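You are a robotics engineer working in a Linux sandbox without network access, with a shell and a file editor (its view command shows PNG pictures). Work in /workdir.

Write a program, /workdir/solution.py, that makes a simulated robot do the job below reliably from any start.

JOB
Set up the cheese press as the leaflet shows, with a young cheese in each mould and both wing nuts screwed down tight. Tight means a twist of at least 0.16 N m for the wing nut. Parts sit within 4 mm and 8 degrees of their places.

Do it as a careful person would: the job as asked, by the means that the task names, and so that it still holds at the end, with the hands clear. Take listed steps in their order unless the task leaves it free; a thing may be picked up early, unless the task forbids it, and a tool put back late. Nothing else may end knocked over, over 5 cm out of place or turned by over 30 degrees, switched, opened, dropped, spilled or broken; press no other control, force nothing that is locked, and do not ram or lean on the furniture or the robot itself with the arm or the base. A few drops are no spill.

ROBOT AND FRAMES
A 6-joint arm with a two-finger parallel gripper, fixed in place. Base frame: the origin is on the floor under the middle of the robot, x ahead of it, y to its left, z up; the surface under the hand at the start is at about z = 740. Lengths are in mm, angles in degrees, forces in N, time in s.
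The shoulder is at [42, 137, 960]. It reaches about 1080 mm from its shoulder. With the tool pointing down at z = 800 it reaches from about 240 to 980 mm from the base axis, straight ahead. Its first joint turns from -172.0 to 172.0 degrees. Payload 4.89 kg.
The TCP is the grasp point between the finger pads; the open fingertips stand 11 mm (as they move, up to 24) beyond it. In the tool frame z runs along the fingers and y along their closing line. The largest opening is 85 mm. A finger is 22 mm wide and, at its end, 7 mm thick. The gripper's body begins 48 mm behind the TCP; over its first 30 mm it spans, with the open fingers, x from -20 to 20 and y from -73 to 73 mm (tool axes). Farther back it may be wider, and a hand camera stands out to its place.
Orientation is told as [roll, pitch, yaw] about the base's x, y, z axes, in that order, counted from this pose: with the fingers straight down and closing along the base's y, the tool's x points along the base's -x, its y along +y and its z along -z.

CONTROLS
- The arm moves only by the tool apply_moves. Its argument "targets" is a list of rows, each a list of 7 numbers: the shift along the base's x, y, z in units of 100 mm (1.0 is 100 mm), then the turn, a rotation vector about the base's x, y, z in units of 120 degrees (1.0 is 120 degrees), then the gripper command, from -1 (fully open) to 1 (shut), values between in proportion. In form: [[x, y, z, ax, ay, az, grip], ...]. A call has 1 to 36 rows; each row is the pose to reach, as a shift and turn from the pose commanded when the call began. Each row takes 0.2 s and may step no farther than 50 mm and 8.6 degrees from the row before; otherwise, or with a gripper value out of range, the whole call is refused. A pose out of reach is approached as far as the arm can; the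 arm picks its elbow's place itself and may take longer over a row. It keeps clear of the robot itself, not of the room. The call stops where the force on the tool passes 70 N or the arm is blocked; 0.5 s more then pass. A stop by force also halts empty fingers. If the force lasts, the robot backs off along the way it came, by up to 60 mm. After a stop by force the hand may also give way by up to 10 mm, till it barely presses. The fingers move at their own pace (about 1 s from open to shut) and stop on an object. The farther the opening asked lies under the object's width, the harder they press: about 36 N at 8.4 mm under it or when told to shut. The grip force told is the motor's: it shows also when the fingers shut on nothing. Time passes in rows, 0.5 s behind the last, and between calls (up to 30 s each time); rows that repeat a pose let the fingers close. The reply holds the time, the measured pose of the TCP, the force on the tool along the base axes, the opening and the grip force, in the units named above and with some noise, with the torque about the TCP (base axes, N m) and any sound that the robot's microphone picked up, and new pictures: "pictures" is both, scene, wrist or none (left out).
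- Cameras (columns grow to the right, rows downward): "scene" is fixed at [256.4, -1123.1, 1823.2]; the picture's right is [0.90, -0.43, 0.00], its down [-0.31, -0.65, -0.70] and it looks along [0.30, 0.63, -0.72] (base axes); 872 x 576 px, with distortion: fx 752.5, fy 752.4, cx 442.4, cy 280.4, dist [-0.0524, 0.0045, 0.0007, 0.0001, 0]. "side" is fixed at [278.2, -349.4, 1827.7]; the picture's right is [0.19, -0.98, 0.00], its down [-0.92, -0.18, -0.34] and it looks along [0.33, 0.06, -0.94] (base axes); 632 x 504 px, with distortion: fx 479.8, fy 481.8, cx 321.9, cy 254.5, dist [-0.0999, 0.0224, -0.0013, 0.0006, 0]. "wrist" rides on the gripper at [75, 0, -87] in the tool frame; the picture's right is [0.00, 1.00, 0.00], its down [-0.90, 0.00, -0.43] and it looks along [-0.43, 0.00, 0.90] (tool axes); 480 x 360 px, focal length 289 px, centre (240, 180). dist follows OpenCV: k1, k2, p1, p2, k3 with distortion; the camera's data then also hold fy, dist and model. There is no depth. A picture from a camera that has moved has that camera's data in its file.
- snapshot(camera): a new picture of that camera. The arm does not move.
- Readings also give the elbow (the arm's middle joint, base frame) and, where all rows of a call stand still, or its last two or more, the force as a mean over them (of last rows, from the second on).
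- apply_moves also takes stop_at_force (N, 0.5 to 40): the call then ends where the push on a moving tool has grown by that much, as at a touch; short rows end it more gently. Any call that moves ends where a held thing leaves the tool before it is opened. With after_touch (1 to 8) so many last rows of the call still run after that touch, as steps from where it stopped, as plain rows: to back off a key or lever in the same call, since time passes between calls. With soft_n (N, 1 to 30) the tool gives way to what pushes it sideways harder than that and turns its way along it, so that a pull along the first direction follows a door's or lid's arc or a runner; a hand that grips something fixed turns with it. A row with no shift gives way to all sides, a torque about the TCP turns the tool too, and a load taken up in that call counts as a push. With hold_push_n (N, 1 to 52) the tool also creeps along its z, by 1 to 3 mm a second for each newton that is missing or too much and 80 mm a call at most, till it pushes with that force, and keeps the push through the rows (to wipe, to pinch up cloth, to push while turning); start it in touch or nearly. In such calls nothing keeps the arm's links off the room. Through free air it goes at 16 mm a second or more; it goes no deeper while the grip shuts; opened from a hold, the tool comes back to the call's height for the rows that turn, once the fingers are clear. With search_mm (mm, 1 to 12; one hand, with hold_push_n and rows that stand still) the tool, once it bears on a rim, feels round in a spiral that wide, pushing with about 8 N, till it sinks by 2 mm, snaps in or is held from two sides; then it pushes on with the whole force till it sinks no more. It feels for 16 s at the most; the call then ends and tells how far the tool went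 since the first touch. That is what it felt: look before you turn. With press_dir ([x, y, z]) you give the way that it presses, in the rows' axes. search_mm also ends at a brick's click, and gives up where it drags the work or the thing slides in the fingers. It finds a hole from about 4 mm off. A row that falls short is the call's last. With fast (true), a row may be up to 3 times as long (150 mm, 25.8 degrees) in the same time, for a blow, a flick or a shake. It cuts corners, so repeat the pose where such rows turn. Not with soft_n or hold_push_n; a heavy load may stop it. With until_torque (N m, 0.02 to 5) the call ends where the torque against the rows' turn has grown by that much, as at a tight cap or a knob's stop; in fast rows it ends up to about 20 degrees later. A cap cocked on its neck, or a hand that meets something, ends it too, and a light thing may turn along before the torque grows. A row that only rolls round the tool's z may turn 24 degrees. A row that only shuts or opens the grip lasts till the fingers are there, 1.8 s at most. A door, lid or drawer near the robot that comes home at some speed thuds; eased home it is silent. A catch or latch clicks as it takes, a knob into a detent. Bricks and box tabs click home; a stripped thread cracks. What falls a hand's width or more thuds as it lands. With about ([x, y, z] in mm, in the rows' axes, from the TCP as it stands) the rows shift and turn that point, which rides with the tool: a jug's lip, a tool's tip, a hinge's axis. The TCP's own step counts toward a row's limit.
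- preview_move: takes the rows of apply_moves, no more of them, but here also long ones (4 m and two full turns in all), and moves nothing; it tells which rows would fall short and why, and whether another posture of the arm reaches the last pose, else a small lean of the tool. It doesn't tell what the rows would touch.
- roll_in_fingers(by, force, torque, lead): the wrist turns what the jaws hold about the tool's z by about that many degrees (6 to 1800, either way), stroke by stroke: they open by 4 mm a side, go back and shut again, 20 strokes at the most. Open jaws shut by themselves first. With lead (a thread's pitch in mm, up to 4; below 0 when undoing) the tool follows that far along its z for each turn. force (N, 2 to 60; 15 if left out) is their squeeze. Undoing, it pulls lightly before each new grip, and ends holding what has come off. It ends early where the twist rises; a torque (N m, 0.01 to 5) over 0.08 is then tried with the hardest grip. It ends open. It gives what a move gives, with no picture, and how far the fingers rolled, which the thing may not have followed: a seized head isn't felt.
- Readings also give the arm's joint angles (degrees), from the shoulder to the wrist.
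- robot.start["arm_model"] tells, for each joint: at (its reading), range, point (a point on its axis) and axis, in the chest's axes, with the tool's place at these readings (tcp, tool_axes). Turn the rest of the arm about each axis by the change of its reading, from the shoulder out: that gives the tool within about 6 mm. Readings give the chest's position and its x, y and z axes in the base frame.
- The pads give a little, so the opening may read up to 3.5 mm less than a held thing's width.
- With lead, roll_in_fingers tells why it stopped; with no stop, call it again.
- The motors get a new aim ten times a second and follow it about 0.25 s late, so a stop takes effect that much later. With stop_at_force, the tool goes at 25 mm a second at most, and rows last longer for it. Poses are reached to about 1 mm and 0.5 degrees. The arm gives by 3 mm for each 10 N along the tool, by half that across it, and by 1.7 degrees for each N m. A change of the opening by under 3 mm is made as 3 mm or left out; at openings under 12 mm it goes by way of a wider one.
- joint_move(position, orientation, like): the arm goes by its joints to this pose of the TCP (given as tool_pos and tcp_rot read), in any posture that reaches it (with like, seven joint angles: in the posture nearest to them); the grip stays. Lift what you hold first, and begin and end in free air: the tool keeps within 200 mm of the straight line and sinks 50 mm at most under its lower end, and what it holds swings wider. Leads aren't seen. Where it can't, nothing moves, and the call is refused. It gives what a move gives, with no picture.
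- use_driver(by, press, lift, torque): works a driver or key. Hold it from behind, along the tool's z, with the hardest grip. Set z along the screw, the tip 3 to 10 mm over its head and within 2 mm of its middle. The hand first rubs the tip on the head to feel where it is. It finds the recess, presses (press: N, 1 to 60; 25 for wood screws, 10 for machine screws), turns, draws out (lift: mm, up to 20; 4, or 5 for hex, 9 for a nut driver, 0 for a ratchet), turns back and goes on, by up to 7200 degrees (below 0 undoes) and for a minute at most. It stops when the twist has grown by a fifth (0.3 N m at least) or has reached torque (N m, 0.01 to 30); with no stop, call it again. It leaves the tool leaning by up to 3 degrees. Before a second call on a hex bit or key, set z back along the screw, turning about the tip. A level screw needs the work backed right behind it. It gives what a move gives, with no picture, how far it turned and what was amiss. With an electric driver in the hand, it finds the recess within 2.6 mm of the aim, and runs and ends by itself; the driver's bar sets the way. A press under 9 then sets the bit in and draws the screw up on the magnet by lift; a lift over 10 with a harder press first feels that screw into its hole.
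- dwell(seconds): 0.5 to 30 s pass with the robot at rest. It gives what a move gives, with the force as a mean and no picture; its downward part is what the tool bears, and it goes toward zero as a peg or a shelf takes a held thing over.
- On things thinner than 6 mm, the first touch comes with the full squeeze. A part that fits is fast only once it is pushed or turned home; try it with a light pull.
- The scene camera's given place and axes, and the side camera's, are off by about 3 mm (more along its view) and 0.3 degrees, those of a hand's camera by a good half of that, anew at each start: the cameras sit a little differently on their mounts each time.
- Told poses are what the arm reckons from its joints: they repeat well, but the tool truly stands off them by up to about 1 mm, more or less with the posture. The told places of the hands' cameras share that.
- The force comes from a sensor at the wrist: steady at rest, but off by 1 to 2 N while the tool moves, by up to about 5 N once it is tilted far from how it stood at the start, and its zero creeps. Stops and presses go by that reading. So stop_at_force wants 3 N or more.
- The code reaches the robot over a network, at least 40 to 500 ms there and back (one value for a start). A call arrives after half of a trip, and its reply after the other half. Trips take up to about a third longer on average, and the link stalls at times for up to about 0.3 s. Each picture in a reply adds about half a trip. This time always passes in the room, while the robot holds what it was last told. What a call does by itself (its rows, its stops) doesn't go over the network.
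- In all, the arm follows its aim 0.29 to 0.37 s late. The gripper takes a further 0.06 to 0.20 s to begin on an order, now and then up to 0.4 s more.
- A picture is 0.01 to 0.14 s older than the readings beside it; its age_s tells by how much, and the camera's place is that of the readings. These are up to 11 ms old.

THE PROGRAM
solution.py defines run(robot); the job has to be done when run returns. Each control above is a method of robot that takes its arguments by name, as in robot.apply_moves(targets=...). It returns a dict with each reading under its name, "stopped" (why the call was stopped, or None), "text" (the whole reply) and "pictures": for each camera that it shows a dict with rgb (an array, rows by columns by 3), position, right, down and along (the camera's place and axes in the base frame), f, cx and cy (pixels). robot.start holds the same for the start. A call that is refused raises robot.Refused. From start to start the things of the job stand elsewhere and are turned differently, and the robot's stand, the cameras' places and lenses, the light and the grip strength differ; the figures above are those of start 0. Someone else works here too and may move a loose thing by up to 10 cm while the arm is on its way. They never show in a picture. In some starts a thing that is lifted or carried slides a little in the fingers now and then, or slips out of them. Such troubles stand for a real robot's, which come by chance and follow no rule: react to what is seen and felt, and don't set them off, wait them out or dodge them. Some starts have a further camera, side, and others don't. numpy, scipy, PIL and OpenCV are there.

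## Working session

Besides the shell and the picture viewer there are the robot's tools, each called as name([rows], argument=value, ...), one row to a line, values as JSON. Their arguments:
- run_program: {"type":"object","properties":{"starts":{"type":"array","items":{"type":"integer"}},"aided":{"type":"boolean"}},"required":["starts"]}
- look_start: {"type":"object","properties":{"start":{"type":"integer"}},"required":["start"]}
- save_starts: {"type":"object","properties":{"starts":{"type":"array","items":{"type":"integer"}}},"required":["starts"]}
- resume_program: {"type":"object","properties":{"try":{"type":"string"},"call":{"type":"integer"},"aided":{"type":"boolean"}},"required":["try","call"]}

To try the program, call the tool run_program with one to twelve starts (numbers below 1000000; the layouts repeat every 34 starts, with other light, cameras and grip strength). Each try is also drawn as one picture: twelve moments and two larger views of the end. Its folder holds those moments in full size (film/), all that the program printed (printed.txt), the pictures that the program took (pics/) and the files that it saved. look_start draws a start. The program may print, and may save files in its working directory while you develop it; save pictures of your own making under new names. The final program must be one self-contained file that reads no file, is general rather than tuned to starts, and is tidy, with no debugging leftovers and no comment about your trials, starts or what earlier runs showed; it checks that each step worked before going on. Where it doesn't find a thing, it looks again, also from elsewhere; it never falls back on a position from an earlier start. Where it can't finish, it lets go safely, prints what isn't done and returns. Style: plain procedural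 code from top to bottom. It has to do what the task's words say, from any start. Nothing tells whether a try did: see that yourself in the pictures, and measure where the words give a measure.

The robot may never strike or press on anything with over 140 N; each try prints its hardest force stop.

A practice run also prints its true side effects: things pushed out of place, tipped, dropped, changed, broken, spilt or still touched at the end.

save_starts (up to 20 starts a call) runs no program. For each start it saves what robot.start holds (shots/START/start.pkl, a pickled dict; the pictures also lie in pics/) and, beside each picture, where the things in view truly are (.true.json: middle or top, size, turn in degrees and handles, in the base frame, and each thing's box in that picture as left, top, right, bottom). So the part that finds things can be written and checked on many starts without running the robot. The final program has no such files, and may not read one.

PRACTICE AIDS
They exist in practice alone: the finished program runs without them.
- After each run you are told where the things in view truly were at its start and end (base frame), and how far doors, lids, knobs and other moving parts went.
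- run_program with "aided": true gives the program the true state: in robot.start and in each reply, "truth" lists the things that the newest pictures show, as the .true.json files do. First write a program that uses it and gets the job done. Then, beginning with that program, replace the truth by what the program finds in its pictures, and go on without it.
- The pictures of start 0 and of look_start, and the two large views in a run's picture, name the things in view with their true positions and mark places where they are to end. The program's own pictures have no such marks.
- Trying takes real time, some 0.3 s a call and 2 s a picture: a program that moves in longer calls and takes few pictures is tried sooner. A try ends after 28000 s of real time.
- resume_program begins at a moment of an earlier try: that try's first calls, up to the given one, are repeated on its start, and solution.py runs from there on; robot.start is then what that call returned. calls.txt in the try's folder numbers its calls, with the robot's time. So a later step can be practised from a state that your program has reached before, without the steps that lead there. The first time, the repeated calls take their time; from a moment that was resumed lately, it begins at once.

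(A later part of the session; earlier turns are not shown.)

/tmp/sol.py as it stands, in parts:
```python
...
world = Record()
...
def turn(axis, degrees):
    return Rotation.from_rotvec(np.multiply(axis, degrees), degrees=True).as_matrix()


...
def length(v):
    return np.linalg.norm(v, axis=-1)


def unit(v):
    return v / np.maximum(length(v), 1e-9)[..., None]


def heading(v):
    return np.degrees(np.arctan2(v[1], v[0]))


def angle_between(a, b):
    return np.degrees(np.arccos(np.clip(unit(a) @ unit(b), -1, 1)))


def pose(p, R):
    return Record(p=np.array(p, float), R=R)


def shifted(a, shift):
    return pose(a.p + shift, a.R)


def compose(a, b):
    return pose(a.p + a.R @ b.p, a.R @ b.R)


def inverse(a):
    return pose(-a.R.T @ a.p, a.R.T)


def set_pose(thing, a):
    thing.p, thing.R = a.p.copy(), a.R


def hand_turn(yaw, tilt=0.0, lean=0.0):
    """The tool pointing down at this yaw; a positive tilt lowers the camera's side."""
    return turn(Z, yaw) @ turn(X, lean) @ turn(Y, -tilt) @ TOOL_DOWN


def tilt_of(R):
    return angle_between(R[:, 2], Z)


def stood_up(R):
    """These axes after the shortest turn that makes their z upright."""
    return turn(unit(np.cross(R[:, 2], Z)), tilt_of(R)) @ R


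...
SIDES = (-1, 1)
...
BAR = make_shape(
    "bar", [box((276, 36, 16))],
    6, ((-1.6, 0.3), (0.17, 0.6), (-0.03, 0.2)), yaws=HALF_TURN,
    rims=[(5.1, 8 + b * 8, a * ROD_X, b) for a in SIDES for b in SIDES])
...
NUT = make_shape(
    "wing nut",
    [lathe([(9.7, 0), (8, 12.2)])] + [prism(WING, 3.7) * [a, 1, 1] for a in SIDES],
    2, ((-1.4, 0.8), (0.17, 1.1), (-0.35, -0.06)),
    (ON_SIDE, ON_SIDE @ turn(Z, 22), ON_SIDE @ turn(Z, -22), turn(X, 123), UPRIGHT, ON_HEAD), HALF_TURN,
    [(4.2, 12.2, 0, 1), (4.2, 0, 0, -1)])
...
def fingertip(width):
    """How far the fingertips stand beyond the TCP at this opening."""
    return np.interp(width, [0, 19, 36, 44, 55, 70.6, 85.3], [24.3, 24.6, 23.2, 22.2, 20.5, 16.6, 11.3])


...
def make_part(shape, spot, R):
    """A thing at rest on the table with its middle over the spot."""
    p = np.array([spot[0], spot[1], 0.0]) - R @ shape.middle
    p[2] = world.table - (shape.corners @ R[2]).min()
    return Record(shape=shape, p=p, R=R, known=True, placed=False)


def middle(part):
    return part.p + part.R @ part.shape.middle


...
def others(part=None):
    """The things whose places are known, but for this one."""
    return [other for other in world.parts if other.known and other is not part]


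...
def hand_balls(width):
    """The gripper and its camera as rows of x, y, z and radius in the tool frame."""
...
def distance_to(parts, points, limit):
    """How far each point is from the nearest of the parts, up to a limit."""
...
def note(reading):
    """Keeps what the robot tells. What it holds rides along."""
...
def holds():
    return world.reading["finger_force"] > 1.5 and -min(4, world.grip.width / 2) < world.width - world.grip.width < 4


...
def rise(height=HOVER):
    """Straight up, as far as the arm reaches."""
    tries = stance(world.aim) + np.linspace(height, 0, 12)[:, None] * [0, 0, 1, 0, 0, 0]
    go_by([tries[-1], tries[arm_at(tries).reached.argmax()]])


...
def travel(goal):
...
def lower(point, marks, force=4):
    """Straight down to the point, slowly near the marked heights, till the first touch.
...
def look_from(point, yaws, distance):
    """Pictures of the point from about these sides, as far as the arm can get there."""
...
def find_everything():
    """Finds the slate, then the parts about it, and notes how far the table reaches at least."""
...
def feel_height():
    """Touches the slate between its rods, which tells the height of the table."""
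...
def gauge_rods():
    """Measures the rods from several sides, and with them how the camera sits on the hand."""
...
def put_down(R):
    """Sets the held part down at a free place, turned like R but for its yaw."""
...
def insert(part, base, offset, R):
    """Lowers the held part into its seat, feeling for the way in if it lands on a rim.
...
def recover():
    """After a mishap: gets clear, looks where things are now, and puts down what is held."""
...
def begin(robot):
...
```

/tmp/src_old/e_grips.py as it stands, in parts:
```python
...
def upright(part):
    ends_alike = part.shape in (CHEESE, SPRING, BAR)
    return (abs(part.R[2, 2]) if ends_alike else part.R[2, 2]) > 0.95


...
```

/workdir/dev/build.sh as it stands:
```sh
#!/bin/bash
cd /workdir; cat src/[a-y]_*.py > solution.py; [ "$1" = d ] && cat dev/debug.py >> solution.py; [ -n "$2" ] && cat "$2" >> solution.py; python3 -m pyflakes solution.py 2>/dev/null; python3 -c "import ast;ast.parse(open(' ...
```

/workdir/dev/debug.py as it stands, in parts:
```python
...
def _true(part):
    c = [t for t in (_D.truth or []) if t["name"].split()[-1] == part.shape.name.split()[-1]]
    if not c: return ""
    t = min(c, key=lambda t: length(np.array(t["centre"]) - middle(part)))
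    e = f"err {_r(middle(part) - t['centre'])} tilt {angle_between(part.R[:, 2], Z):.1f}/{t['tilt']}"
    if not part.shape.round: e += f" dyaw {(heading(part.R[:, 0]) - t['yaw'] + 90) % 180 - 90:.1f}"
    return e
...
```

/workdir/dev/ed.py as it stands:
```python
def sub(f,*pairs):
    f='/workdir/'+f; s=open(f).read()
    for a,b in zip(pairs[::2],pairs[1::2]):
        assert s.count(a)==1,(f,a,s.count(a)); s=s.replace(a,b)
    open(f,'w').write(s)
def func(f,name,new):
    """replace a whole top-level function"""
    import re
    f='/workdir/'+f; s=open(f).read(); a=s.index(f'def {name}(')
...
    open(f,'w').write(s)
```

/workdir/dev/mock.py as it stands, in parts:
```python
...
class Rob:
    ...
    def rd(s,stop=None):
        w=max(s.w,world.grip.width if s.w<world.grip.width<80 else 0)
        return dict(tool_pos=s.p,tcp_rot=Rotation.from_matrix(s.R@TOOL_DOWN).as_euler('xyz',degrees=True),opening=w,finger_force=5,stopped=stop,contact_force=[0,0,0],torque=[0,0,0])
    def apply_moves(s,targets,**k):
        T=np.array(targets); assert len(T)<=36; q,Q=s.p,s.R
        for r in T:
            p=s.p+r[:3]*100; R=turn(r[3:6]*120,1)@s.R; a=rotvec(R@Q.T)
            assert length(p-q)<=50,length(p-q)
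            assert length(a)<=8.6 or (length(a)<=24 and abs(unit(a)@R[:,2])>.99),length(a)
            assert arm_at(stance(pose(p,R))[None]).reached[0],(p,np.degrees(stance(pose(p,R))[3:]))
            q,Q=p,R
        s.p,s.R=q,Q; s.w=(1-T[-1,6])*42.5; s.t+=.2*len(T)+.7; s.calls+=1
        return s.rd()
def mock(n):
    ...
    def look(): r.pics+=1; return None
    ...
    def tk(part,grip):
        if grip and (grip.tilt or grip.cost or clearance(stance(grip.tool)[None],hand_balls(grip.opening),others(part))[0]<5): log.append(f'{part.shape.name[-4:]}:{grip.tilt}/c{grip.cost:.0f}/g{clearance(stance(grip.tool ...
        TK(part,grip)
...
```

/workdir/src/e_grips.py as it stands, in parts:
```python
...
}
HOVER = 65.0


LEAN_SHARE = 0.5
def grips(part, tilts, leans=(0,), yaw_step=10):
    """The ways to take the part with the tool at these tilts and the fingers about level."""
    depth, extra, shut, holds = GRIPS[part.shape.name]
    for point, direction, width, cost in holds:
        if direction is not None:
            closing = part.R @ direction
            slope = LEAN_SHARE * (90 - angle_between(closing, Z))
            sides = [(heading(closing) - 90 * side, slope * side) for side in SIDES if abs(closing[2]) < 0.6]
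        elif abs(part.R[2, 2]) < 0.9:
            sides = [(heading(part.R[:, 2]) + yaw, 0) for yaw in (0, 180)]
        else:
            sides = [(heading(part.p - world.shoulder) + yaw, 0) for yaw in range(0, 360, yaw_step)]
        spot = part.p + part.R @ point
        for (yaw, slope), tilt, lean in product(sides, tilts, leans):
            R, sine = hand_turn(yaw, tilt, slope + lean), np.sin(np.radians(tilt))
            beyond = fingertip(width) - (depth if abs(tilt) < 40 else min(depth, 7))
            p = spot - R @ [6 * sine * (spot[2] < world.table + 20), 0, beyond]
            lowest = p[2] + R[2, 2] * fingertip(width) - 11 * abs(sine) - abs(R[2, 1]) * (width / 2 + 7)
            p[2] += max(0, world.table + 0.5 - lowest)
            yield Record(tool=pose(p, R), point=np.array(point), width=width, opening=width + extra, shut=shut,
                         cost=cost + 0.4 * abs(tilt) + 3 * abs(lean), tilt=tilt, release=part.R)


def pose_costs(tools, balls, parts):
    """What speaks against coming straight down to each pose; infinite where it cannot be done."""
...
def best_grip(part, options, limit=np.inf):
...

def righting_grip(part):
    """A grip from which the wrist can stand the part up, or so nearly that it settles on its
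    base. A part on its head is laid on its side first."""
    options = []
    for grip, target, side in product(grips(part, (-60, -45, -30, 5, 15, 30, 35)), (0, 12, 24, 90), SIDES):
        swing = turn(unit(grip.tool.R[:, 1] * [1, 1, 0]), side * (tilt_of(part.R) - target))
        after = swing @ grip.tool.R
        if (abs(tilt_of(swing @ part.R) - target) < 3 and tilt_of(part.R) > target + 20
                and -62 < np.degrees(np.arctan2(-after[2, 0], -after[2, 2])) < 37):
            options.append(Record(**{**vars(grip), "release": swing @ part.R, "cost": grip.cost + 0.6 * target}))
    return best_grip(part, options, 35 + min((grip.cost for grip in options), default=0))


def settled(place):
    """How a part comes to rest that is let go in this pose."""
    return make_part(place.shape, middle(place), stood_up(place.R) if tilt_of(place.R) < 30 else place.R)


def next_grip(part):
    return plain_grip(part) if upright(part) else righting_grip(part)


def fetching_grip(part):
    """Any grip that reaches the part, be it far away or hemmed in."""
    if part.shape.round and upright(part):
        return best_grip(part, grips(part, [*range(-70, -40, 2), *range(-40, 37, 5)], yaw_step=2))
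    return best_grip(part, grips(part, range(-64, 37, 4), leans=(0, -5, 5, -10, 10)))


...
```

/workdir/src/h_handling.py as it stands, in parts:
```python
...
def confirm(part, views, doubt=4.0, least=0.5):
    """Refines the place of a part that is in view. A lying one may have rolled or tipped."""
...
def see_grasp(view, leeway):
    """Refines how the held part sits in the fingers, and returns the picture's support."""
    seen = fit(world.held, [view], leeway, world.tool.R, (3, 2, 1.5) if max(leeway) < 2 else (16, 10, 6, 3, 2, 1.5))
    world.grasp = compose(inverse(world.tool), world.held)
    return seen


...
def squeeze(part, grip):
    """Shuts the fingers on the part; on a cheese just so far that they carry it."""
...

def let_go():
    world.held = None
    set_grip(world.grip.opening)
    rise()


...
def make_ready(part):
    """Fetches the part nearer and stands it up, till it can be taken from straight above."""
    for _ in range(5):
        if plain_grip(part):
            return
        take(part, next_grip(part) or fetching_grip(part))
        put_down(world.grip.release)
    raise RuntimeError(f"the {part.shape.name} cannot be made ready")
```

View /workdir/dev/v.png

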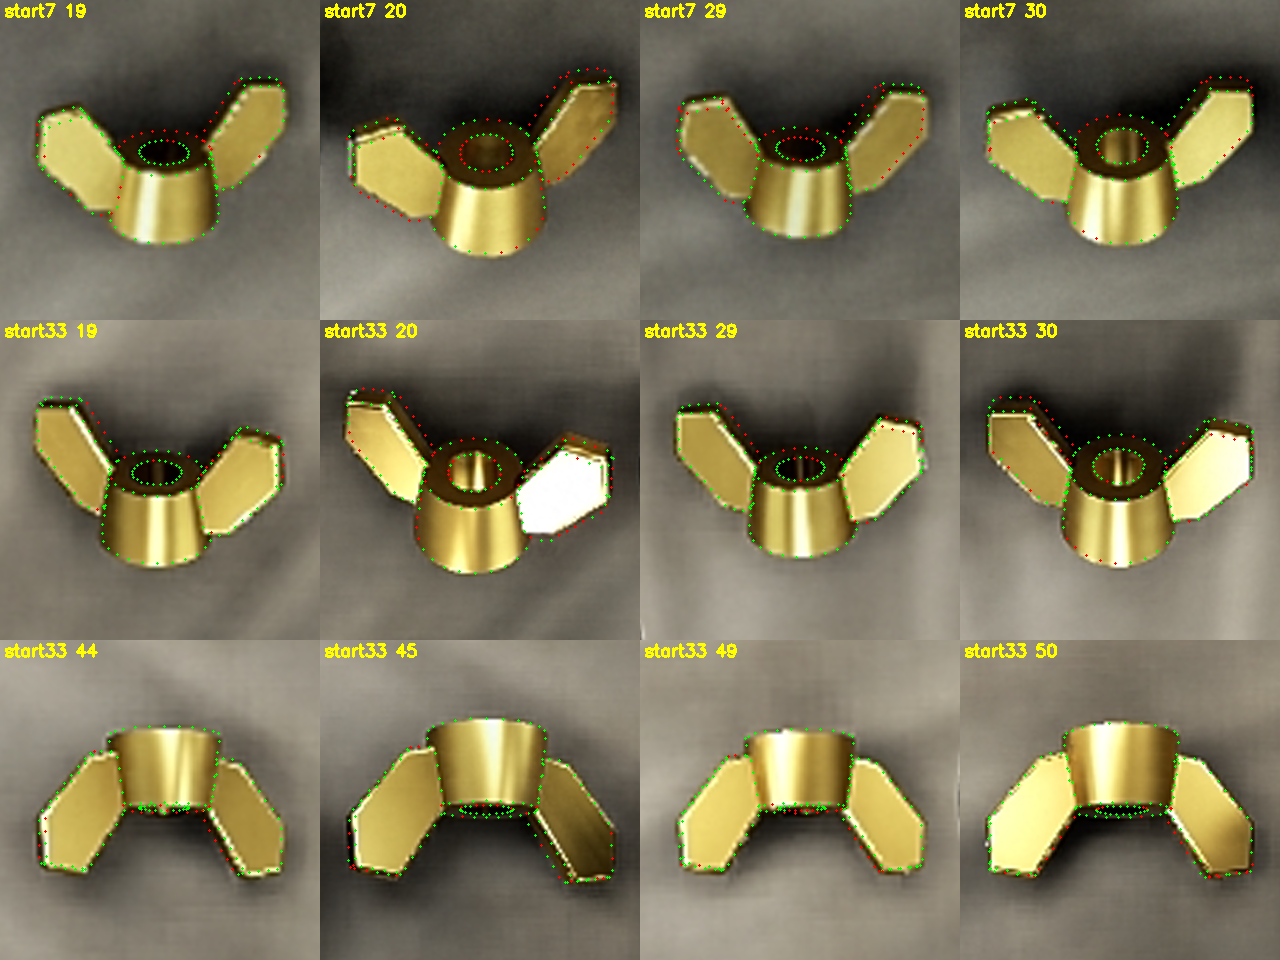

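```bash
cd /workdir; cat dev/ed.py; cat > /tmp/e.py <<'EOF'
import sys; sys.path.insert(0,'dev')
from ed import *
sub('src/e_grips.py','''HOVER = 65.0


LEAN_SHARE = 0.5
def grips''','''HOVER = 65.0


def grips''',
'''            slope = LEAN_SHARE * (90 - angle_between(closing, Z))
            sides = [(heading(closing) - 90 * side, slope * side) for side in SIDES if abs(closing[2]) < 0.6]
''','''            yaws = [heading(closing) + 90 * side for side in SIDES if abs(closing[2]) < 0.6]
''',
'''            sides = [(heading(part.R[:, 2]) + yaw, 0) for yaw in (0, 180)]
''','''            yaws = [heading(part.R[:, 2]) + yaw for yaw in (0, 180)]
''',
'''            sides = [(heading(part.p - world.shoulder) + yaw, 0) for yaw in range(0, 360, yaw_step)]
''','''            yaws = heading(part.p - world.shoulder) + np.arange(0, 360, yaw_step)
''',
'''        for (yaw, slope), tilt, lean in product(sides, tilts, leans):
            R, sine = hand_turn(yaw, tilt, slope + lean), np.sin(np.radians(tilt))
''','''        for yaw, tilt, lean in product(yaws, tilts, leans):
            R, sine = hand_turn(yaw, tilt, lean), np.sin(np.radians(tilt))
''',
'''            lowest = p[2] + R[2, 2] * fingertip(width) - 11 * abs(sine) - abs(R[2, 1]) * (width / 2 + 7)
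            p[2] += max(0, world.table + 0.5 - lowest)
''','''            p[2] += max(0, 0.5 - fingertip_height(pose(p, R), width))
''',
'''def grips(part''','''def fingertip_height(tool, width):
    """How far the lowest corner of the fingertips is above the table."""
    return tool.p[2] - world.table - abs(tool.R[2]) @ [11, width / 2 + 7, fingertip(width)]


def grips(part''')
func('src/e_grips.py','righting_grip','''def righting_grip(part):
    """A grip from which the wrist can stand the part up, or so nearly that it settles on its
    base. A part on its head is laid on its side first."""
    targets = [0, 12, 24] + [32] * (part.shape is NUT) + [90] * (tilt_of(part.R) > 150)
    options = []
    for grip, target, side in product(grips(part, (-60, -45, -30, -15, 0, 15, 30, 35)), targets, SIDES):
        swing = turn(unit(grip.tool.R[:, 1] * [1, 1, 0]), side * (tilt_of(part.R) - target))
        place = make_part(part.shape, part.p, swing @ part.R)
        after = compose(place, compose(inverse(part), grip.tool))
        if (abs(tilt_of(place.R) - target) < 3 and fingertip_height(after, grip.width) > 0
                and -62 < np.degrees(np.arctan2(-after.R[2, 0], -after.R[2, 2])) < 37):
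            options.append(Record(**{**vars(grip), "release": place.R, "cost": grip.cost + 0.6 * target}))
    return best_grip(part, options, 35 + min((grip.cost for grip in options), default=0))


def levelling_touch(nut):
    """A pose in which the fingertips' edges bear on both wings of a lying nut."""
    spot = np.array([*(nut.p + 19 * nut.R[:, 2])[:2], world.table + 6])
    options = []
    for side, tilt in product(SIDES, (0, 15, 30)):
        R = hand_turn(heading(nut.R[:, 2]) + 90 - 90 * side, side * tilt)
        options.append(Record(tool=pose(spot - R @ [11 * side, 0, fingertip(26)], R), width=26, opening=26, cost=tilt))
    return best_grip(nut, options)
''')
sub('src/e_grips.py','tilt_of(place.R) < 30','tilt_of(place.R) < 40')
func('src/h_handling.py','take','''def aim_at(part, grip):
    """Brings the hand over the part by sight. Returns the pose to come down to."""
    if grip is None:
        raise RuntimeError(f"no way to grip the {part.shape.name}")
    world.focus, world.grip, world.opening = middle(part), grip, grip.opening
    hold, rest = compose(inverse(part), grip.tool), part.R[2]
    views = []
    if part.shape is BAR:
        across = heading(part.R[:, 0]) + 90
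        views = look_from(middle(part), [across if np.cos(np.radians(across)) > 0 else across + 180], 230)
    travel(shifted(grip.tool, HOVER * Z))
    views.append(look())
    confirm(part, views)
    if angle_between(part.R[2], rest) > 5:
        raise RuntimeError(f"the {part.shape.name} has rolled over")
    goal = compose(part, hold)
    if not np.isfinite(pose_costs([goal], hand_balls(grip.opening - 2), others(part))[0]):
        raise RuntimeError(f"no room to grip the {part.shape.name}")
    travel(shifted(goal, 45 * Z))
    return goal, views[:-1]


def take(part, grip):
    """Comes down on the part, grips it and lifts it."""
    goal, views = aim_at(part, grip)
    if lower(goal.p, [goal.p[2] - 4], force=5) > 2.5:
        raise RuntimeError(f"the fingers met something at the {part.shape.name}")
    before = middle(part)
    confirm(part, views + [look()], 1.5, 0.35)
    if length(middle(part) - before) > 3:
        raise RuntimeError(f"the {part.shape.name} has shifted")
    squeeze(part, grip)
    if not holds():
        raise RuntimeError(f"the {part.shape.name} was not gripped")
    world.held, world.grasp = part, compose(inverse(world.tool), part)
    world.rest = stood_up(part.R) if upright(part) else part.R
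    world.grasp.p[1] -= (world.grasp.p + world.grasp.R @ grip.point)[1]
    set_pose(part, compose(world.tool, world.grasp))
    world.grasp_support = see_grasp(look(), (0.2 if part.shape is BAR else 1, 0.5, 0.1, 0.3 if upright(part) else 6, 0.3, 1))
    rise(30)


def level_wings(nut):
    """A nut that has rolled onto one wing gives no hold, so both are pressed onto the table."""
    goal, _ = aim_at(nut, levelling_touch(nut))
    lower(goal.p, [goal.p[2] + 8, goal.p[2]])
    rise()
    confirm(nut, [look()])
''')
sub('src/h_handling.py','''    let_go()
    set_pose(part, settled(place))
''','''    let_go()
    set_pose(part, settled(place))
    if not upright(part):
        note(world.robot.dwell(seconds=4))
''','''        take(part, next_grip(part) or fetching_grip(part))
''','''        if part.shape is NUT and abs(part.R[2, 0]) > 0.2 and levelling_touch(part):
            level_wings(part)
        take(part, next_grip(part) or fetching_grip(part))
''')
EOF
python3 /tmp/e.py; cd dev; (OMP_NUM_THREADS=1 python3 mock.py $(seq 0 16) > /tmp/m1.txt 2>&1 &) ; OMP_NUM_THREADS=1 python3 mock.py $(seq 17 33) > /tmp/m2.txt 2>&1; sleep 20; cat /tmp/m1.txt /tmp/m2.txt | cut -c1-260
```

```text
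def sub(f,*pairs):
    f='/workdir/'+f; s=open(f).read()
    for a,b in zip(pairs[::2],pairs[1::2]):
        assert s.count(a)==1,(f,a,s.count(a)); s=s.replace(a,b)
    open(f,'w').write(s)
def func(f,name,new):
    """replace a whole top-level function"""
    import re
    f='/workdir/'+f; s=open(f).read(); a=s.index(f'def {name}(')
    m=re.search(r'\n\n\n(?=\S)',s[a:]); b=a+m.start() if m else len(s.rstrip())
    s=s[:a]+new.strip('\n')+s[b:] if new.strip() else s[:a]+s[b:].lstrip('\n')
    open(f,'w').write(s)
Traceback (most recent call last):
  File "/workdir/dev/mock.py", line 64, in <module>
    for n in map(int,sys.argv[1:]): mock(n)
                                    ~~~~^^^
  File "/workdir/dev/mock.py", line 46, in mock
    t=time.time(); sol.run(r); print(n,f'sim {r.t:.0f}s calls {r.calls} pics {r.pics} cpu {time.time()-t:.0f}',' '.join(log),flush=True)
                   ~~~~~~~^^^
  File "/tmp/sol.py", line 1377, in run
    insist(*steps[0][1:])
    ~~~~~~^^^^^^^^^^^^^^^
  File "/workdir/dev/mock.py", line 36, in ins
    try: action(*a)
         ~~~~~~^^^^
  File "/tmp/sol.py", line 1118, in make_ready
    take(part, next_grip(part) or fetching_grip(part))
               ~~~~~~~~~^^^^^^
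  File "/tmp/sol.py", line 723, in next_grip
    return plain_grip(part) if upright(part) else righting_grip(part)
                                                  ~~~~~~~~~~~~~^^^^^^
  File "/tmp/sol.py", line 695, in righting_grip
    targets = [0, 12, 24] + [32] * (part.shape is NUT) + [90] * (tilt_of(part.R) > 150)
                                                         ~~~~~^~~~~~~~~~~~~~~~~~~~~~~~~
TypeError: can't multiply sequence by non-int of type 'numpy.bool'
Traceback (most recent call last):
  File "/workdir/dev/mock.py", line 64, in <module>
    for n in map(int,sys.argv[1:]): mock(n)
                                    ~~~~^^^
  File "/workdir/dev/mock.py", line 46, in mock
    t=time.time(); sol.run(r); print(n,f'sim {r.t:.0f}s calls {r.calls} pics {r.pics} cpu {time.time()-t:.0f}',' '.join(log),flush=True)
                   ~~~~~~~^^^
  File "/tmp/sol.py", line 1377, in run
    insist(*steps[0][1:])
    ~~~~~~^^^^^^^^^^^^^^^
  File "/workdir/dev/mock.py", line 36, in ins
    try: action(*a)
         ~~~~~~^^^^
  File "/tmp/sol.py", line 1118, in make_ready
    take(part, next_grip(part) or fetching_grip(part))
               ~~~~~~~~~^^^^^^
  File "/tmp/sol.py", line 723, in next_grip
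    return plain_grip(part) if upright(part) else righting_grip(part)
                                                  ~~~~~~~~~~~~~^^^^^^
  File "/tmp/sol.py", line 695, in righting_grip
    targets = [0, 12, 24] + [32] * (part.shape is NUT) + [90] * (tilt_of(part.R) > 150)
                                                         ~~~~~^~~~~~~~~~~~~~~~~~~~~~~~~
TypeError: can't multiply sequence by non-int of type 'numpy.bool'
```

```bash
cd /workdir; cat > /tmp/e.py <<'EOF'
import sys; sys.path.insert(0,'dev')
from ed import *
sub('src/e_grips.py','''    targets = [0, 12, 24] + [32] * (part.shape is NUT) + [90] * (tilt_of(part.R) > 150)
''','''    targets = [90] if tilt_of(part.R) > 150 else [0, 12, 24, 32] if part.shape is NUT else [0, 12, 24]
''')
sub('dev/mock.py','''    def apply_moves(s''','''    def dwell(s,seconds): s.t+=seconds; return s.rd()
    def apply_moves(s''',"f'{part.shape.name[-4:]}:{grip.tilt}/c","f'{part.shape.name[-4:]}:{grip.tilt}>{tilt_of(grip.release):.0f}/w{grip.width:.0f}/c")
EOF
python3 /tmp/e.py; cd dev; (OMP_NUM_THREADS=1 python3 mock.py $(seq 0 16) > /tmp/m1.txt 2>&1 &) ; OMP_NUM_THREADS=1 python3 mock.py $(seq 17 33) > /tmp/m2.txt 2>&1; sleep 20; cat /tmp/m1.txt /tmp/m2.txt | cut -c1-260; cat t8.py
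```

```text
0 sim 464s calls 180 pics 84 cpu 7  nut:0>32/w44/c19/g17  nut:12>90/w44/c5/g13  nut:30>0/w44/c12/g9
1 sim 466s calls 181 pics 84 cpu 10 ower:-56>0/w28/c26/g12  nut:0>32/w44/c19/g17  nut:0>32/w44/c19/g17
2 sim 461s calls 180 pics 84 cpu 10 eese:-15>0/w51/c6/g24  nut:0>32/w44/c19/g17  nut:30>0/w44/c12/g18
3 sim 457s calls 179 pics 84 cpu 10 ould:-30>0/w60/c12/g10  nut:30>0/w44/c12/g18  nut:0>32/w44/c19/g17
4 sim 453s calls 179 pics 84 cpu 10 ower:-20>0/w28/c8/g25  nut:30>0/w44/c12/g14  nut:0>32/w44/c19/g17
5 sim 440s calls 170 pics 79 cpu 7  nut:0>32/w44/c19/g17  nut:-30>24/w44/c26/g18
6 sim 466s calls 188 pics 89 cpu 12 ring:-15>0/w20/c6/g25  nut:0>32/w44/c19/g17  nut:0>32/w44/c19/g17 bar:0>0/w36/c0/g4  nut:20>0/w44/c8/g22
7 sim 441s calls 168 pics 79 cpu 8  nut:0>32/w44/c19/g9  nut:0>32/w44/c19/g10 ring:0>0/w20/c0/g4
8 sim 497s calls 190 pics 89 cpu 9  nut:8>90/w44/c18/g17  nut:30>0/w44/c12/g14  nut:24>90/w44/c10/g12  nut:30>0/w44/c12/g9
9 sim 512s calls 200 pics 94 cpu 15 eese:35>0/w51/c14/g18 ring:10>0/w20/c4/g25  nut:0>32/w44/c19/g17  nut:0>32/w44/c19/g17
10 sim 465s calls 180 pics 84 cpu 10 ould:-10>0/w60/c4/g25  nut:30>0/w44/c12/g18  nut:30>0/w44/c12/g18
11 sim 483s calls 190 pics 89 cpu 22 ould:-30>0/w60/c12/g11  nut:35>0/w44/c14/g14  nut:30>0/w44/c12/g13 ring:20>0/w20/c8/g20 [14s]
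12 sim 442s calls 170 pics 79 cpu 6  nut:30>0/w44/c12/g18  nut:30>0/w44/c12/g18 bar:0>0/w36/c0/g3
13 sim 575s calls 223 pics 105 cpu 17 bar:-20>0/w36/c8/g17 ower:35>0/w28/c14/g16 ring:-52>0/w20/c21/g8  nut:20>90/w19/c33/g9  nut:0>32/w44/c19/g8  nut:30>0/w44/c12/g18  nut:20>0/w44/c8/g20
14 sim 447s calls 170 pics 79 cpu 6  nut:30>0/w44/c12/g11  nut:30>0/w44/c12/g18
15 sim 463s calls 181 pics 84 cpu 10 ower:-25>0/w28/c10/g25  nut:0>32/w44/c19/g17  nut:30>0/w44/c12/g18
16 sim 456s calls 178 pics 84 cpu 13 ould:-20>0/w60/c8/g25  nut:0>32/w44/c19/g17  nut:0>32/w44/c19/g17 bar:0>0/w36/c0/g3
17 sim 480s calls 182 pics 85 cpu 8 bar:-24>0/w36/c51/g10  nut:0>32/w44/c19/g13  nut:30>0/w44/c12/g18
18 sim 532s calls 205 pics 94 cpu 14 ould:-15>0/w60/c6/g25 ower:-58>0/w28/c23/g9  nut:20>90/w44/c8/g18  nut:0>32/w44/c19/g11  nut:30>0/w44/c12/g10 bar:0>0/w36/c0/g4
19 sim 476s calls 190 pics 89 cpu 9 eese:-44>0/w51/c18/g25  nut:0>32/w44/c19/g17  nut:0>32/w44/c19/g14  nut:-12>0/w44/c5/g14
20 sim 461s calls 180 pics 84 cpu 10 ower:-25>0/w28/c10/g20  nut:30>0/w44/c12/g14  nut:30>0/w44/c12/g12
21 sim 492s calls 191 pics 89 cpu 13 ower:-20>0/w28/c8/g25  nut:-28>90/w44/c26/g8  nut:-30>24/w44/c26/g15  nut:30>0/w44/c12/g18
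22 sim 465s calls 179 pics 86 cpu 18 bar:-24>0/w36/c10/g17 !!make_ready follower: no way to grip the follower ring:-30>0/w20/c12/g25  nut:0>32/w44/c19/g11  nut:30>0/w44/c12/g8 !!put_in follower: no way to grip the follower
23 sim 458s calls 178 pics 84 cpu 6 eese:-20>0/w51/c8/g25  nut:30>0/w44/c12/g18  nut:0>32/w44/c19/g17
24 sim 441s calls 170 pics 79 cpu 7  nut:0>32/w44/c19/g17  nut:30>0/w44/c12/g18
25 sim 516s calls 201 pics 94 cpu 29 ould:-25>0/w60/c10/g25 ring:-10>0/w20/c4/g16 [11s]  nut:30>0/w44/c12/g18 ring:-15>0/w20/c6/g25  nut:30>0/w44/c12/g18
26 sim 462s calls 179 pics 84 cpu 10 eese:-15>0/w51/c6/g25  nut:30>0/w44/c12/g18  nut:0>32/w44/c19/g17
27 sim 482s calls 188 pics 89 cpu 11 ower:30>0/w28/c12/g25  nut:0>32/w44/c19/g17  nut:-40>90/w44/c16/g12  nut:0>32/w44/c19/g17
28 sim 507s calls 201 pics 95 cpu 13 bar:-24>0/w36/c10/g17 ower:-10>0/w28/c4/g25  nut:0>32/w44/c19/g17  nut:0>32/w44/c19/g17
29 sim 491s calls 191 pics 90 cpu 10 bar:0>0/w36/c30/g16 eese:15>0/w51/c6/g25  nut:30>0/w44/c12/g18  nut:0>32/w44/c19/g17
30 sim 416s calls 160 pics 78 cpu 16 !!make_ready mould: no way to grip the mould ower:20>0/w28/c8/g25  nut:30>0/w44/c12/g4  nut:0>32/w44/c19/g17 !!put_in mould: no way to grip the mould !!put_in cheese: no room to put the cheese in !!put_in follower: no room 
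31 sim 490s calls 189 pics 89 cpu 11 ower:-60>0/w28/c24/g13  nut:-32>90/w44/c13/g5  nut:30>0/w44/c12/g18  nut:0>32/w44/c19/g17
32 sim 438s calls 169 pics 79 cpu 7  nut:30>0/w44/c12/g18  nut:0>32/w44/c19/g17
33 sim 442s calls 170 pics 79 cpu 7  nut:15>24/w44/c20/g13  nut:30>0/w44/c12/g18
from lib import *
reset(); world.shoulder=np.array([60,0,960.]); world.aim=pose([500,0,1000],hand_turn(0)); world.wall=1250
def why(st,b,parts):
    a=arm_at(st[None]); c=np.vstack([a.balls[0],st[:3]+b[:,:3]@a.R[0].T]); r=np.r_[a.radii,b[:,3]]
    L=[(c[:,2]-740-r+15*(r<8),'table')]+[(distance_to([o],c,90)-r,o.shape.name) for o in parts]
    d,n=min(L,key=lambda l:l[0].min()); return f'{d.min():.1f} {n} ball{d.argmin()} bend {a.bend[0]:.0f} st {np.degrees(st[3:]).round()} at {c[d.argmin()].round()}'
for n,sh in((22,FOLLOWER),(30,MOULD)):
    world.parts=tparts([t for t in truth(n) if 'leaf' not in t['name']]); p=max([q for q in world.parts if q.shape is sh],key=lambda q:length((q.p-world.shoulder)[:2]))
    print(n,sh.name,p.p,world.parts[0].p,heading(world.parts[0].R[:,0]),[(q.shape.name,q.p[:2].round().tolist()) for q in world.parts if 0<length(q.p-p.p)<260])
    pt,_,w,_=GRIPS[sh.name][3][0]
    for parts in (others(p),[world.parts[0]]):
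      for depth,up,leans in((7,0,[0]),(7,5,[0]),(3,5,[0]),(7,-20,[0]),(7,4,[-10,10]),(7,4,[-20,20])):
        G=[]
        for yaw,tilt,lean in product(heading(p.p-world.shoulder)+np.arange(0,360,2),[*range(-90,-10,2),*range(10,40,3)],leans):
            if (tilt<0)!=(np.cos(np.radians(yaw-heading(p.p-world.shoulder)))<0): continue
            R=hand_turn(yaw,tilt,lean); G.append((pose(p.p+pt+up*Z-R[:,2]*(fingertip(w)-depth),R),tilt,yaw-heading(p.p-world.shoulder),lean))
        S=np.array([stance(g[0]) for g in G]); A=arm_at(S); idx=np.where((A.bend>3)&(abs(S[:,4]-np.pi/2)<1.1))[0]
        ar=sol.arm_at
        def f(s):
            a=ar(s); a.reached[:]=True; return a
        sol.arm_at=f
        c=clearance(S[idx],hand_balls(w+12),parts); k=idx[c.argmax()]; sol.arm_at=ar
        print('   ',len(parts),depth,up,leans,len(idx),(c>3).sum(),why(S[k],hand_balls(w+12),parts),np.round(G[k][1:]))
```

```bash
cd /workdir; cat > dev/exp2.py <<'EOF'


def _lay(nut, target, tilts):
    opts = []
    for g, side in product(grips(nut, tilts), SIDES):
        swing = turn(unit(g.tool.R[:, 1] * [1, 1, 0]), side * (tilt_of(nut.R) - target)); after = swing @ g.tool.R
        place = make_part(NUT, nut.p, swing @ nut.R)
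        if g.width > 40 and abs(tilt_of(swing @ nut.R) - target) < 3 and -62 < np.degrees(np.arctan2(-after[2, 0], -after[2, 2])) < 37 and fingertip_height(compose(place, compose(inverse(nut), g.tool)), 44) > -1:
            opts.append(Record(**{**vars(g), "release": swing @ nut.R}))
    g = best_grip(nut, opts)
    state = f"from tilt {tilt_of(nut.R):.0f} roll {90 - angle_between(nut.R[:, 0], Z):.0f} grip {g and g.tilt} to {target}:"
    if g is None: return print(state, "no grip")
    try:
        take(nut, g); w = world.width; s = world.grasp_support; put_down(g.release)
        print(state, f"ok w {w} s {s:.2f} roll {90 - angle_between(nut.R[:, 0], Z):.0f} ->", _true(nut)[4:])
    except RuntimeError as e:
        print(state, e); recover()
def _run(robot):
    begin(robot); find_everything(); feel_height(); gauge_rods()
    for nut in world.parts:
        if nut.shape is NUT:
            g = righting_grip(nut)
            if g: _lay(nut, 32, (0, 15, -15))
    nut = min((p for p in world.parts if p.shape is NUT), key=lambda p: -distance_to(others(p), p.p[None], 200)[0])
    for tilts, target in [((30, 35), 32), ((-60,), 32), ((35,), 32), ((-55, -60), 32)]:
        if upright(nut): _lay(nut, 90, (-55,))
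        if not upright(nut) and tilt_of(nut.R) < 100:
            try:
                level_wings(nut); print("  levelled", _true(nut), world.reading["stopped"])
            except RuntimeError as e:
                print("  level", e); recover()
        _lay(nut, target, tilts)
EOF
dev/build.sh d dev/exp2.py
```

```text
1482 solution.py
```

run_program(starts=[7,24,33,5], aided=true)

```text
start 7: the program ran to its end; ended at 271 s after 145 calls; force stops 0; side effects: none; picture: runs/015_start7/film.png
truly, at the start (base frame, mm): cheese press slate middle [679.0, 216.0, 834.0], turned -94.0 degrees; whey tray middle [453.0, 169.0, 750.0], turned 29.0 degrees; cheese mould middle [640.0, 437.0, 775.0], turned -2.0 degrees; young cheese middle [740.0, 518.0, 760.0], turned -31.0 degrees; beech follower middle [505.0, 432.0, 768.0], turned -163.0 degrees; press spring middle [605.0, 589.0, 756.0], turned -94.0 degrees; cheese mould middle [538.0, 11.0, 775.0], turned 92.0 degrees; young cheese middle [656.0, -108.0, 760.0], turned -121.0 degrees; beech follower middle [754.0, -203.0, 768.0], turned -71.0 degrees; press spring middle [687.0, 27.0, 756.0], turned -93.0 degrees; oak press bar middle [810.0, 261.0, 748.0], turned -87.0 degrees; wing nut middle [738.0, 402.0, 749.0], turned -90.0 degrees; wing nut middle [617.0, -1.0, 749.0], turned -137.0 degrees
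truly, at the end (base frame, mm): cheese press slate middle [679.0, 216.0, 834.0], turned -94.0 degrees; whey tray middle [453.0, 169.0, 750.0], turned 29.0 degrees; cheese mould middle [640.0, 437.0, 775.0], turned -2.0 degrees; young cheese middle [740.0, 518.0, 760.0], turned -31.0 degrees; beech follower middle [505.0, 432.0, 768.0], turned -163.0 degrees; press spring middle [605.0, 589.0, 756.0], turned -94.0 degrees; cheese mould middle [538.0, 11.0, 775.0], turned 92.0 degrees; young cheese middle [656.0, -108.0, 760.0], turned -121.0 degrees; beech follower middle [754.0, -203.0, 768.0], turned -71.0 degrees; press spring middle [687.0, 27.0, 756.0], turned -93.0 degrees; oak press bar middle [810.0, 261.0, 748.0], turned -87.0 degrees; wing nut middle [555.0, 330.0, 751.0], turned -175.0 degrees; wing nut middle [761.0, -67.0, 751.0], turned -132.0 degrees; cheese press leaflet middle [932.0, -163.0, 873.0], turned -92.0 degrees
from tilt 90 roll 0 grip 0 to 32: the wing nut is not where it was
from tilt 90 roll 0 grip 0 to 32: the wing nut is not where it was
from tilt 0 roll 0 grip None to 90: no grip
from tilt 0 roll 0 grip 30 to 32: the wing nut is not where it was
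from tilt 0 roll 0 grip None to 90: no grip
from tilt 0 roll 0 grip None to 32: no grip
from tilt 0 roll 0 grip None to 90: no grip
from tilt 0 roll 0 grip 35 to 32: the wing nut is not where it was
from tilt 0 roll 0 grip None to 90: no grip
from tilt 0 roll 0 grip -55 to 32: the wing nut is not where it was
sim 271.0 cpu 28

start 24: the program ran to its end; ended at 339 s after 168 calls; force stops 0; side effects: none; picture: runs/015_start24/film.png
truly, at the start (base frame, mm): cheese press slate middle [685.0, 274.0, 834.0], turned 88.0 degrees; whey tray middle [421.0, -152.0, 750.0], turned -10.0 degrees; cheese mould middle [563.0, 351.0, 775.0], turned -105.0 degrees; young cheese middle [523.0, 177.0, 760.0], turned -175.0 degrees; beech follower middle [639.0, 500.0, 768.0], turned -85.0 degrees; press spring middle [721.0, 512.0, 756.0], turned 107.0 degrees; cheese mould middle [584.0, -206.0, 775.0], turned 130.0 degrees; young cheese middle [418.0, 97.0, 760.0], turned 86.0 degrees; beech follower middle [473.0, 18.0, 768.0], turned -147.0 degrees; press spring middle [773.0, -92.0, 756.0], turned -175.0 degrees; oak press bar middle [879.0, 397.0, 748.0], turned 64.0 degrees; wing nut middle [574.0, 597.0, 749.0], turned 36.0 degrees; wing nut middle [667.0, 33.0, 749.0], turned -135.0 degrees
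truly, at the end (base frame, mm): cheese press slate middle [685.0, 274.0, 834.0], turned 88.0 degrees; whey tray middle [421.0, -152.0, 750.0], turned -10.0 degrees; cheese mould middle [563.0, 351.0, 775.0], turned -105.0 degrees; young cheese middle [523.0, 177.0, 760.0], turned -175.0 degrees; beech follower middle [639.0, 500.0, 768.0], turned -85.0 degrees; press spring middle [721.0, 512.0, 756.0], turned 107.0 degrees; cheese mould middle [584.0, -206.0, 775.0], turned 130.0 degrees; young cheese middle [418.0, 97.0, 760.0], turned 86.0 degrees; beech follower middle [473.0, 18.0, 768.0], turned -147.0 degrees; press spring middle [773.0, -92.0, 756.0], turned -175.0 degrees; oak press bar middle [879.0, 397.0, 748.0], turned 64.0 degrees; wing nut middle [553.0, 456.0, 751.0], turned 47.0 degrees; wing nut middle [668.0, -7.0, 751.0], turned -124.0 degrees; cheese press leaflet middle [923.0, -44.0, 873.0], turned -85.0 degrees
from tilt 90 roll 0 grip 0 to 32: the wing nut is not where it was
from tilt 90 roll 0 grip 0 to 32: the wing nut is not where it was
from tilt 0 roll 0 grip None to 90: no grip
from tilt 0 roll 0 grip 30 to 32: the wing nut is not where it was
from tilt 0 roll 0 grip None to 90: no grip
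from tilt 0 roll 0 grip -60 to 32: the wing nut is not where it was
from tilt 0 roll 0 grip None to 90: no grip
from tilt 0 roll 0 grip 35 to 32: the wing nut is not where it was
from tilt 0 roll 0 grip None to 90: no grip
from tilt 0 roll 0 grip -55 to 32: the wing nut is not where it was
sim 338.0 cpu 29

start 33: the program ran to its end; ended at 362 s after 181 calls; force stops 0; side effects: none; picture: runs/015_start33/film.png
truly, at the start (base frame, mm): cheese press slate middle [723.0, 250.0, 834.0], turned -90.0 degrees; whey tray middle [518.0, 369.0, 750.0], turned -175.0 degrees; cheese mould middle [714.0, 634.0, 775.0], turned 72.0 degrees; young cheese middle [527.0, 497.0, 760.0], turned 172.0 degrees; beech follower middle [671.0, 472.0, 768.0], turned -149.0 degrees; press spring middle [748.0, 457.0, 756.0], turned 2.0 degrees; cheese mould middle [517.0, -69.0, 775.0], turned 8.0 degrees; young cheese middle [615.0, 61.0, 760.0], turned -69.0 degrees; beech follower middle [531.0, 229.0, 768.0], turned -63.0 degrees; press spring middle [608.0, 256.0, 756.0], turned 127.0 degrees; oak press bar middle [830.0, 271.0, 748.0], turned -86.0 degrees; wing nut middle [853.0, 461.0, 749.0], turned -141.0 degrees; wing nut middle [683.0, -54.0, 749.0], turned 31.0 degrees
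truly, at the end (base frame, mm): cheese press slate middle [723.0, 250.0, 834.0], turned -90.0 degrees; whey tray middle [518.0, 369.0, 750.0], turned -175.0 degrees; cheese mould middle [714.0, 634.0, 775.0], turned 72.0 degrees; young cheese middle [527.0, 497.0, 760.0], turned 172.0 degrees; beech follower middle [671.0, 472.0, 768.0], turned -149.0 degrees; press spring middle [748.0, 457.0, 756.0], turned 2.0 degrees; cheese mould middle [517.0, -69.0, 775.0], turned 8.0 degrees; young cheese middle [615.0, 61.0, 760.0], turned -69.0 degrees; beech follower middle [531.0, 229.0, 768.0], turned -63.0 degrees; press spring middle [608.0, 256.0, 756.0], turned 127.0 degrees; oak press bar middle [830.0, 271.0, 748.0], turned -86.0 degrees; wing nut middle [542.0, 117.0, 751.0], turned 143.0 degrees; wing nut middle [656.0, -27.0, 751.0], turned -100.0 degrees; cheese press leaflet middle [1007.0, -78.0, 873.0], turned -93.0 degrees
from tilt 90 roll 0 grip 0 to 32: the wing nut is not where it was
from tilt 90 roll 0 grip 0 to 32: the wing nut is not where it was
from tilt 0 roll 0 grip None to 90: no grip
from tilt 0 roll 0 grip 30 to 32: the wing nut is not where it was
from tilt 0 roll 0 grip None to 90: no grip
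from tilt 0 roll 0 grip -60 to 32: the wing nut is not where it was
from tilt 0 roll 0 grip None to 90: no grip
from tilt 0 roll 0 grip 35 to 32: the wing nut is not where it was
from tilt 0 roll 0 grip None to 90: no grip
from tilt 0 roll 0 grip -55 to 32: the wing nut is not where it was
sim 361.4 cpu 35

start 5: the program ran to its end; ended at 286 s after 147 calls; force stops 0; side effects: none; picture: runs/015_start5/film.png
truly, at the start (base frame, mm): cheese press slate middle [673.0, 250.0, 834.0], turned -90.0 degrees; whey tray middle [434.0, 336.0, 750.0], turned -2.0 degrees; cheese mould middle [764.0, 482.0, 775.0], turned -70.0 degrees; young cheese middle [492.0, 636.0, 760.0], turned 34.0 degrees; beech follower middle [426.0, 460.0, 768.0], turned 81.0 degrees; press spring middle [561.0, 256.0, 756.0], turned 145.0 degrees; cheese mould middle [461.0, 136.0, 775.0], turned -32.0 degrees; young cheese middle [629.0, 21.0, 760.0], turned 60.0 degrees; beech follower middle [509.0, -116.0, 768.0], turned 159.0 degrees; press spring middle [630.0, -114.0, 756.0], turned -112.0 degrees; oak press bar middle [850.0, 418.0, 748.0], turned -90.0 degrees; wing nut middle [661.0, 584.0, 749.0], turned 25.0 degrees; wing nut middle [720.0, -65.0, 749.0], turned 69.0 degrees
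truly, at the end (base frame, mm): cheese press slate middle [673.0, 250.0, 834.0], turned -90.0 degrees; whey tray middle [434.0, 336.0, 750.0], turned -2.0 degrees; cheese mould middle [764.0, 482.0, 775.0], turned -70.0 degrees; young cheese middle [492.0, 636.0, 760.0], turned 34.0 degrees; beech follower middle [426.0, 460.0, 768.0], turned 81.0 degrees; press spring middle [561.0, 256.0, 756.0], turned 145.0 degrees; cheese mould middle [461.0, 136.0, 775.0], turned -32.0 degrees; young cheese middle [629.0, 21.0, 760.0], turned 60.0 degrees; beech follower middle [509.0, -116.0, 768.0], turned 159.0 degrees; press spring middle [630.0, -114.0, 756.0], turned -112.0 degrees; oak press bar middle [850.0, 418.0, 748.0], turned -90.0 degrees; wing nut middle [570.0, 516.0, 751.0], turned 25.0 degrees; wing nut middle [720.0, -65.0, 749.0], turned 69.0 degrees
from tilt 90 roll 0 grip None to 32: no grip
from tilt 90 roll 0 grip 0 to 32: the wing nut is not where it was
from tilt 0 roll 0 grip None to 90: no grip
from tilt 0 roll 0 grip 30 to 32: the wing nut is not where it was
from tilt 0 roll 0 grip None to 90: no grip
from tilt 0 roll 0 grip None to 32: no grip
from tilt 0 roll 0 grip None to 90: no grip
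from tilt 0 roll 0 grip 35 to 32: the wing nut is not where it was
from tilt 0 roll 0 grip None to 90: no grip
from tilt 0 roll 0 grip -55 to 32: the wing nut is not where it was
sim 285.5 cpu 32
```

```bash
cd /workdir; grep -v '^    [0-9]' runs/015_start7/log.txt | grep -A6 '^put_down' | cut -c1-220 | head -40; grep -B8 -m2 '^!! put_down' runs/015_start24/log.txt | cut -c1-200
```

```text
put_down  cpu 16
  fit wing nut v1 [0.1, 0.1, 0.1, 0.1, 0.3, 0.2] s=0.80 moved [0.0, -0.0, -0.0] [0.0, 0.0, 0.0] at [756.1, -64.3, 769.5] err [0.2, -0.0, -0.9] tilt 32.0/32 dyaw 0.3
  check_grasp support 0.80/0.79 grasp [-17.8, -0.1, 13.3] err [0.2, -0.0, -0.9] tilt 32.0/32 dyaw 0.3
  lower short 0.7
  fit wing nut v1 [4.0, 4.0, 0, 0, 0, 8] s=0.41 moved [2.6, -5.3, 0.0] [0.0, 0.0, -3.6] at [756.0, -64.4, 739.7] err [-1.0, 2.6, 0.1] tilt 0.0/0 dyaw 0.0
!! put_down the wing nut is not where it was
recover cpu 17
--
put_down  cpu 20
  fit wing nut v1 [0.1, 0.1, 0.1, 0.1, 0.3, 0.2] s=0.84 moved [-0.0, -0.0, -0.0] [0.0, 0.0, -0.0] at [553.6, 334.6, 770.0] err [-0.5, -0.4, -0.4] tilt 32.0/32 dyaw -0.0
  check_grasp support 0.84/0.83 grasp [-17.9, -0.1, 13.6] err [-0.5, -0.4, -0.4] tilt 32.0/32 dyaw -0.0
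  lower short 0.7
  fit wing nut v1 [4.0, 4.0, 0, 0, 0, 8] s=0.17 moved [-0.2, -3.2, 0.0] [-0.0, 0.0, -2.7] at [553.1, 337.7, 739.7] err [-1.9, 7.7, 0.1] tilt 0.0/0 dyaw -6.8
!! put_down the wing nut is not where it was
recover cpu 20
--
put_down  cpu 22
  fit wing nut v1 [0.1, 0.1, 0.1, 0.1, 0.3, 0.2] s=0.82 moved [-0.0, 0.0, 0.0] [0.0, -0.0, 0.0] at [756.9, -63.6, 770.5] err [0.0, 0.0, -0.9] tilt 32.0/32 dyaw -1.0
  check_grasp support 0.82/0.84 grasp [11.2, 0.1, 28.9] err [0.0, 0.0, -0.9] tilt 32.0/32 dyaw -1.0
  lower short 0.6
  fit wing nut v1 [4.0, 4.0, 0, 0, 0, 8] s=0.40 moved [2.6, -3.7, 0.0] [-0.0, 0.0, 0.4] at [756.0, -62.8, 739.7] err [-3.0, 3.2, 0.1] tilt 0.0/0 dyaw -0.4
!! put_down the wing nut is not where it was
recover cpu 23
--
put_down  cpu 23
  fit wing nut v1 [0.1, 0.1, 0.1, 0.1, 0.3, 0.2] s=0.85 moved [-0.0, -0.0, 0.0] [0.0, 0.0, -0.0] at [749.2, -54.3, 769.8] err [0.1, 0.2, -0.5] tilt 32.0/32 dyaw -0.1
  check_grasp support 0.85/0.74 grasp [12.9, -0.0, 28.1] err [0.1, 0.2, -0.5] tilt 32.0/32 dyaw -0.1
  lower short 1.0
  fit wing nut v1 [4.0, 4.0, 0, 0, 0, 8] s=0.18 moved [-2.1, 1.5, 0.0] [0.0, -0.0, -1.1] at [751.2, -57.6, 739.7] err [4.2, -7.6, 0.1] tilt 0.0/0 dyaw 3.6
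!! put_down the wing nut is not where it was
recover cpu 23
--
put_down  cpu 26
  fit wing nut v1 [0.1, 0.1, 0.1, 0.1, 0.3, 0.2] s=0.77 moved [0.0, 0.0, 0.0] [0.0, 0.0, 0.0] at [758.8, -62.7, 770.1] err [0.0, 0.0, -0.3] tilt 32.0/32 dyaw -0.4
  check_grasp support 0.77/0.74 grasp [-19.0, 0.0, 25.6] err [0.0, 0.0, -0.3] tilt 32.0/32 dyaw -0.4
  lower short 1.4
  fit wing nut v1 [4.0, 4.0, 0, 0, 0, 8] s=0.23 moved [2.1, -2.9, 0.0] [-0.0, 0.0, 8.3] at [755.5, -62.0, 739.7] err [-5.5, 5.0, 0.1] tilt 0.0/0 dyaw 11.8
!! put_down the wing nut is not where it was
recover cpu 26
  check_grasp support 0.86/0.88 grasp [-18.2, -0.0, 13.2] err [-0.5, 0.2, -1.3] tilt 32.1/32 dyaw -0.1
    41 t97.8 n3 [660.6, 16.4, 782.0] [0.0, 58.1, -88.7] F [0.8, -0.5, 0.1] T 0.05 w 43.7 31.5 
    42 t100.6 n9 stop_=4 [660.2, 15.6, 766.3] [0.1, 58.2, -88.7] F [0.1, -0.3, 2.7] T 0.0 w 43.7 32.0 
  lower short 0.8
    43 t102.3 n2 [660.1, 15.5, 765.2] [0.1, 58.2, -88.7] F [0.5, -1.0, 0.4] T 0.03 w 56.4 0.0 
    44 t104.3 n5 [659.9, 15.6, 830.3] [0.1, 58.2, -88.7] F [0.1, -1.0, -0.2] T -0.04 w 56.4 0.1 
    45 LOOK 18
  fit wing nut v1 [4.0, 4.0, 0, 0, 0, 8] s=0.18 moved [-2.7, -1.4, 0.0] [-0.0, 0.0, -12.6] at [657.3, 22.3, 739.2] err [-4.7, 11.3, -0.4] tilt 0.0/0 dyaw -20.4
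!! put_down the wing nut is not where it was
--
  check_grasp support 0.85/0.88 grasp [-18.0, 0.2, 12.8] err [-0.1, 0.0, -1.8] tilt 31.9/32 dyaw -0.8
    64 t145.2 n3 [554.2, 453.6, 781.6] [-0.7, 58.1, 139.8] F [-1.2, 0.1, 0.8] T 0.13 w 43.7 31.5 
    65 t147.9 n9 stop_=4 [554.9, 453.5, 766.1] [-0.8, 58.2, 139.8] F [-0.5, 0.5, 4.2] T 0.01 w 43.7 31.2 
  lower short 0.9
    66 t149.7 n2 [554.9, 453.2, 765.2] [-0.9, 57.7, 139.7] F [-1.1, 0.3, 1.3] T 0.11 w 56.4 0.2 
    67 t151.7 n5 [554.2, 453.1, 830.1] [-0.9, 57.7, 139.6] F [-0.6, 0.3, 0.5] T 0.07 w 56.4 0.1 
    68 LOOK 26
  fit wing nut v1 [4.0, 4.0, 0, 0, 0, 8] s=0.42 moved [-4.7, 5.1, 0.0] [-0.0, 0.0, -0.8] at [555.4, 453.8, 739.2] err [2.4, -2.2, -0.4] tilt 0.0/0 dyaw 2.5
!! put_down the wing nut is not where it was
```

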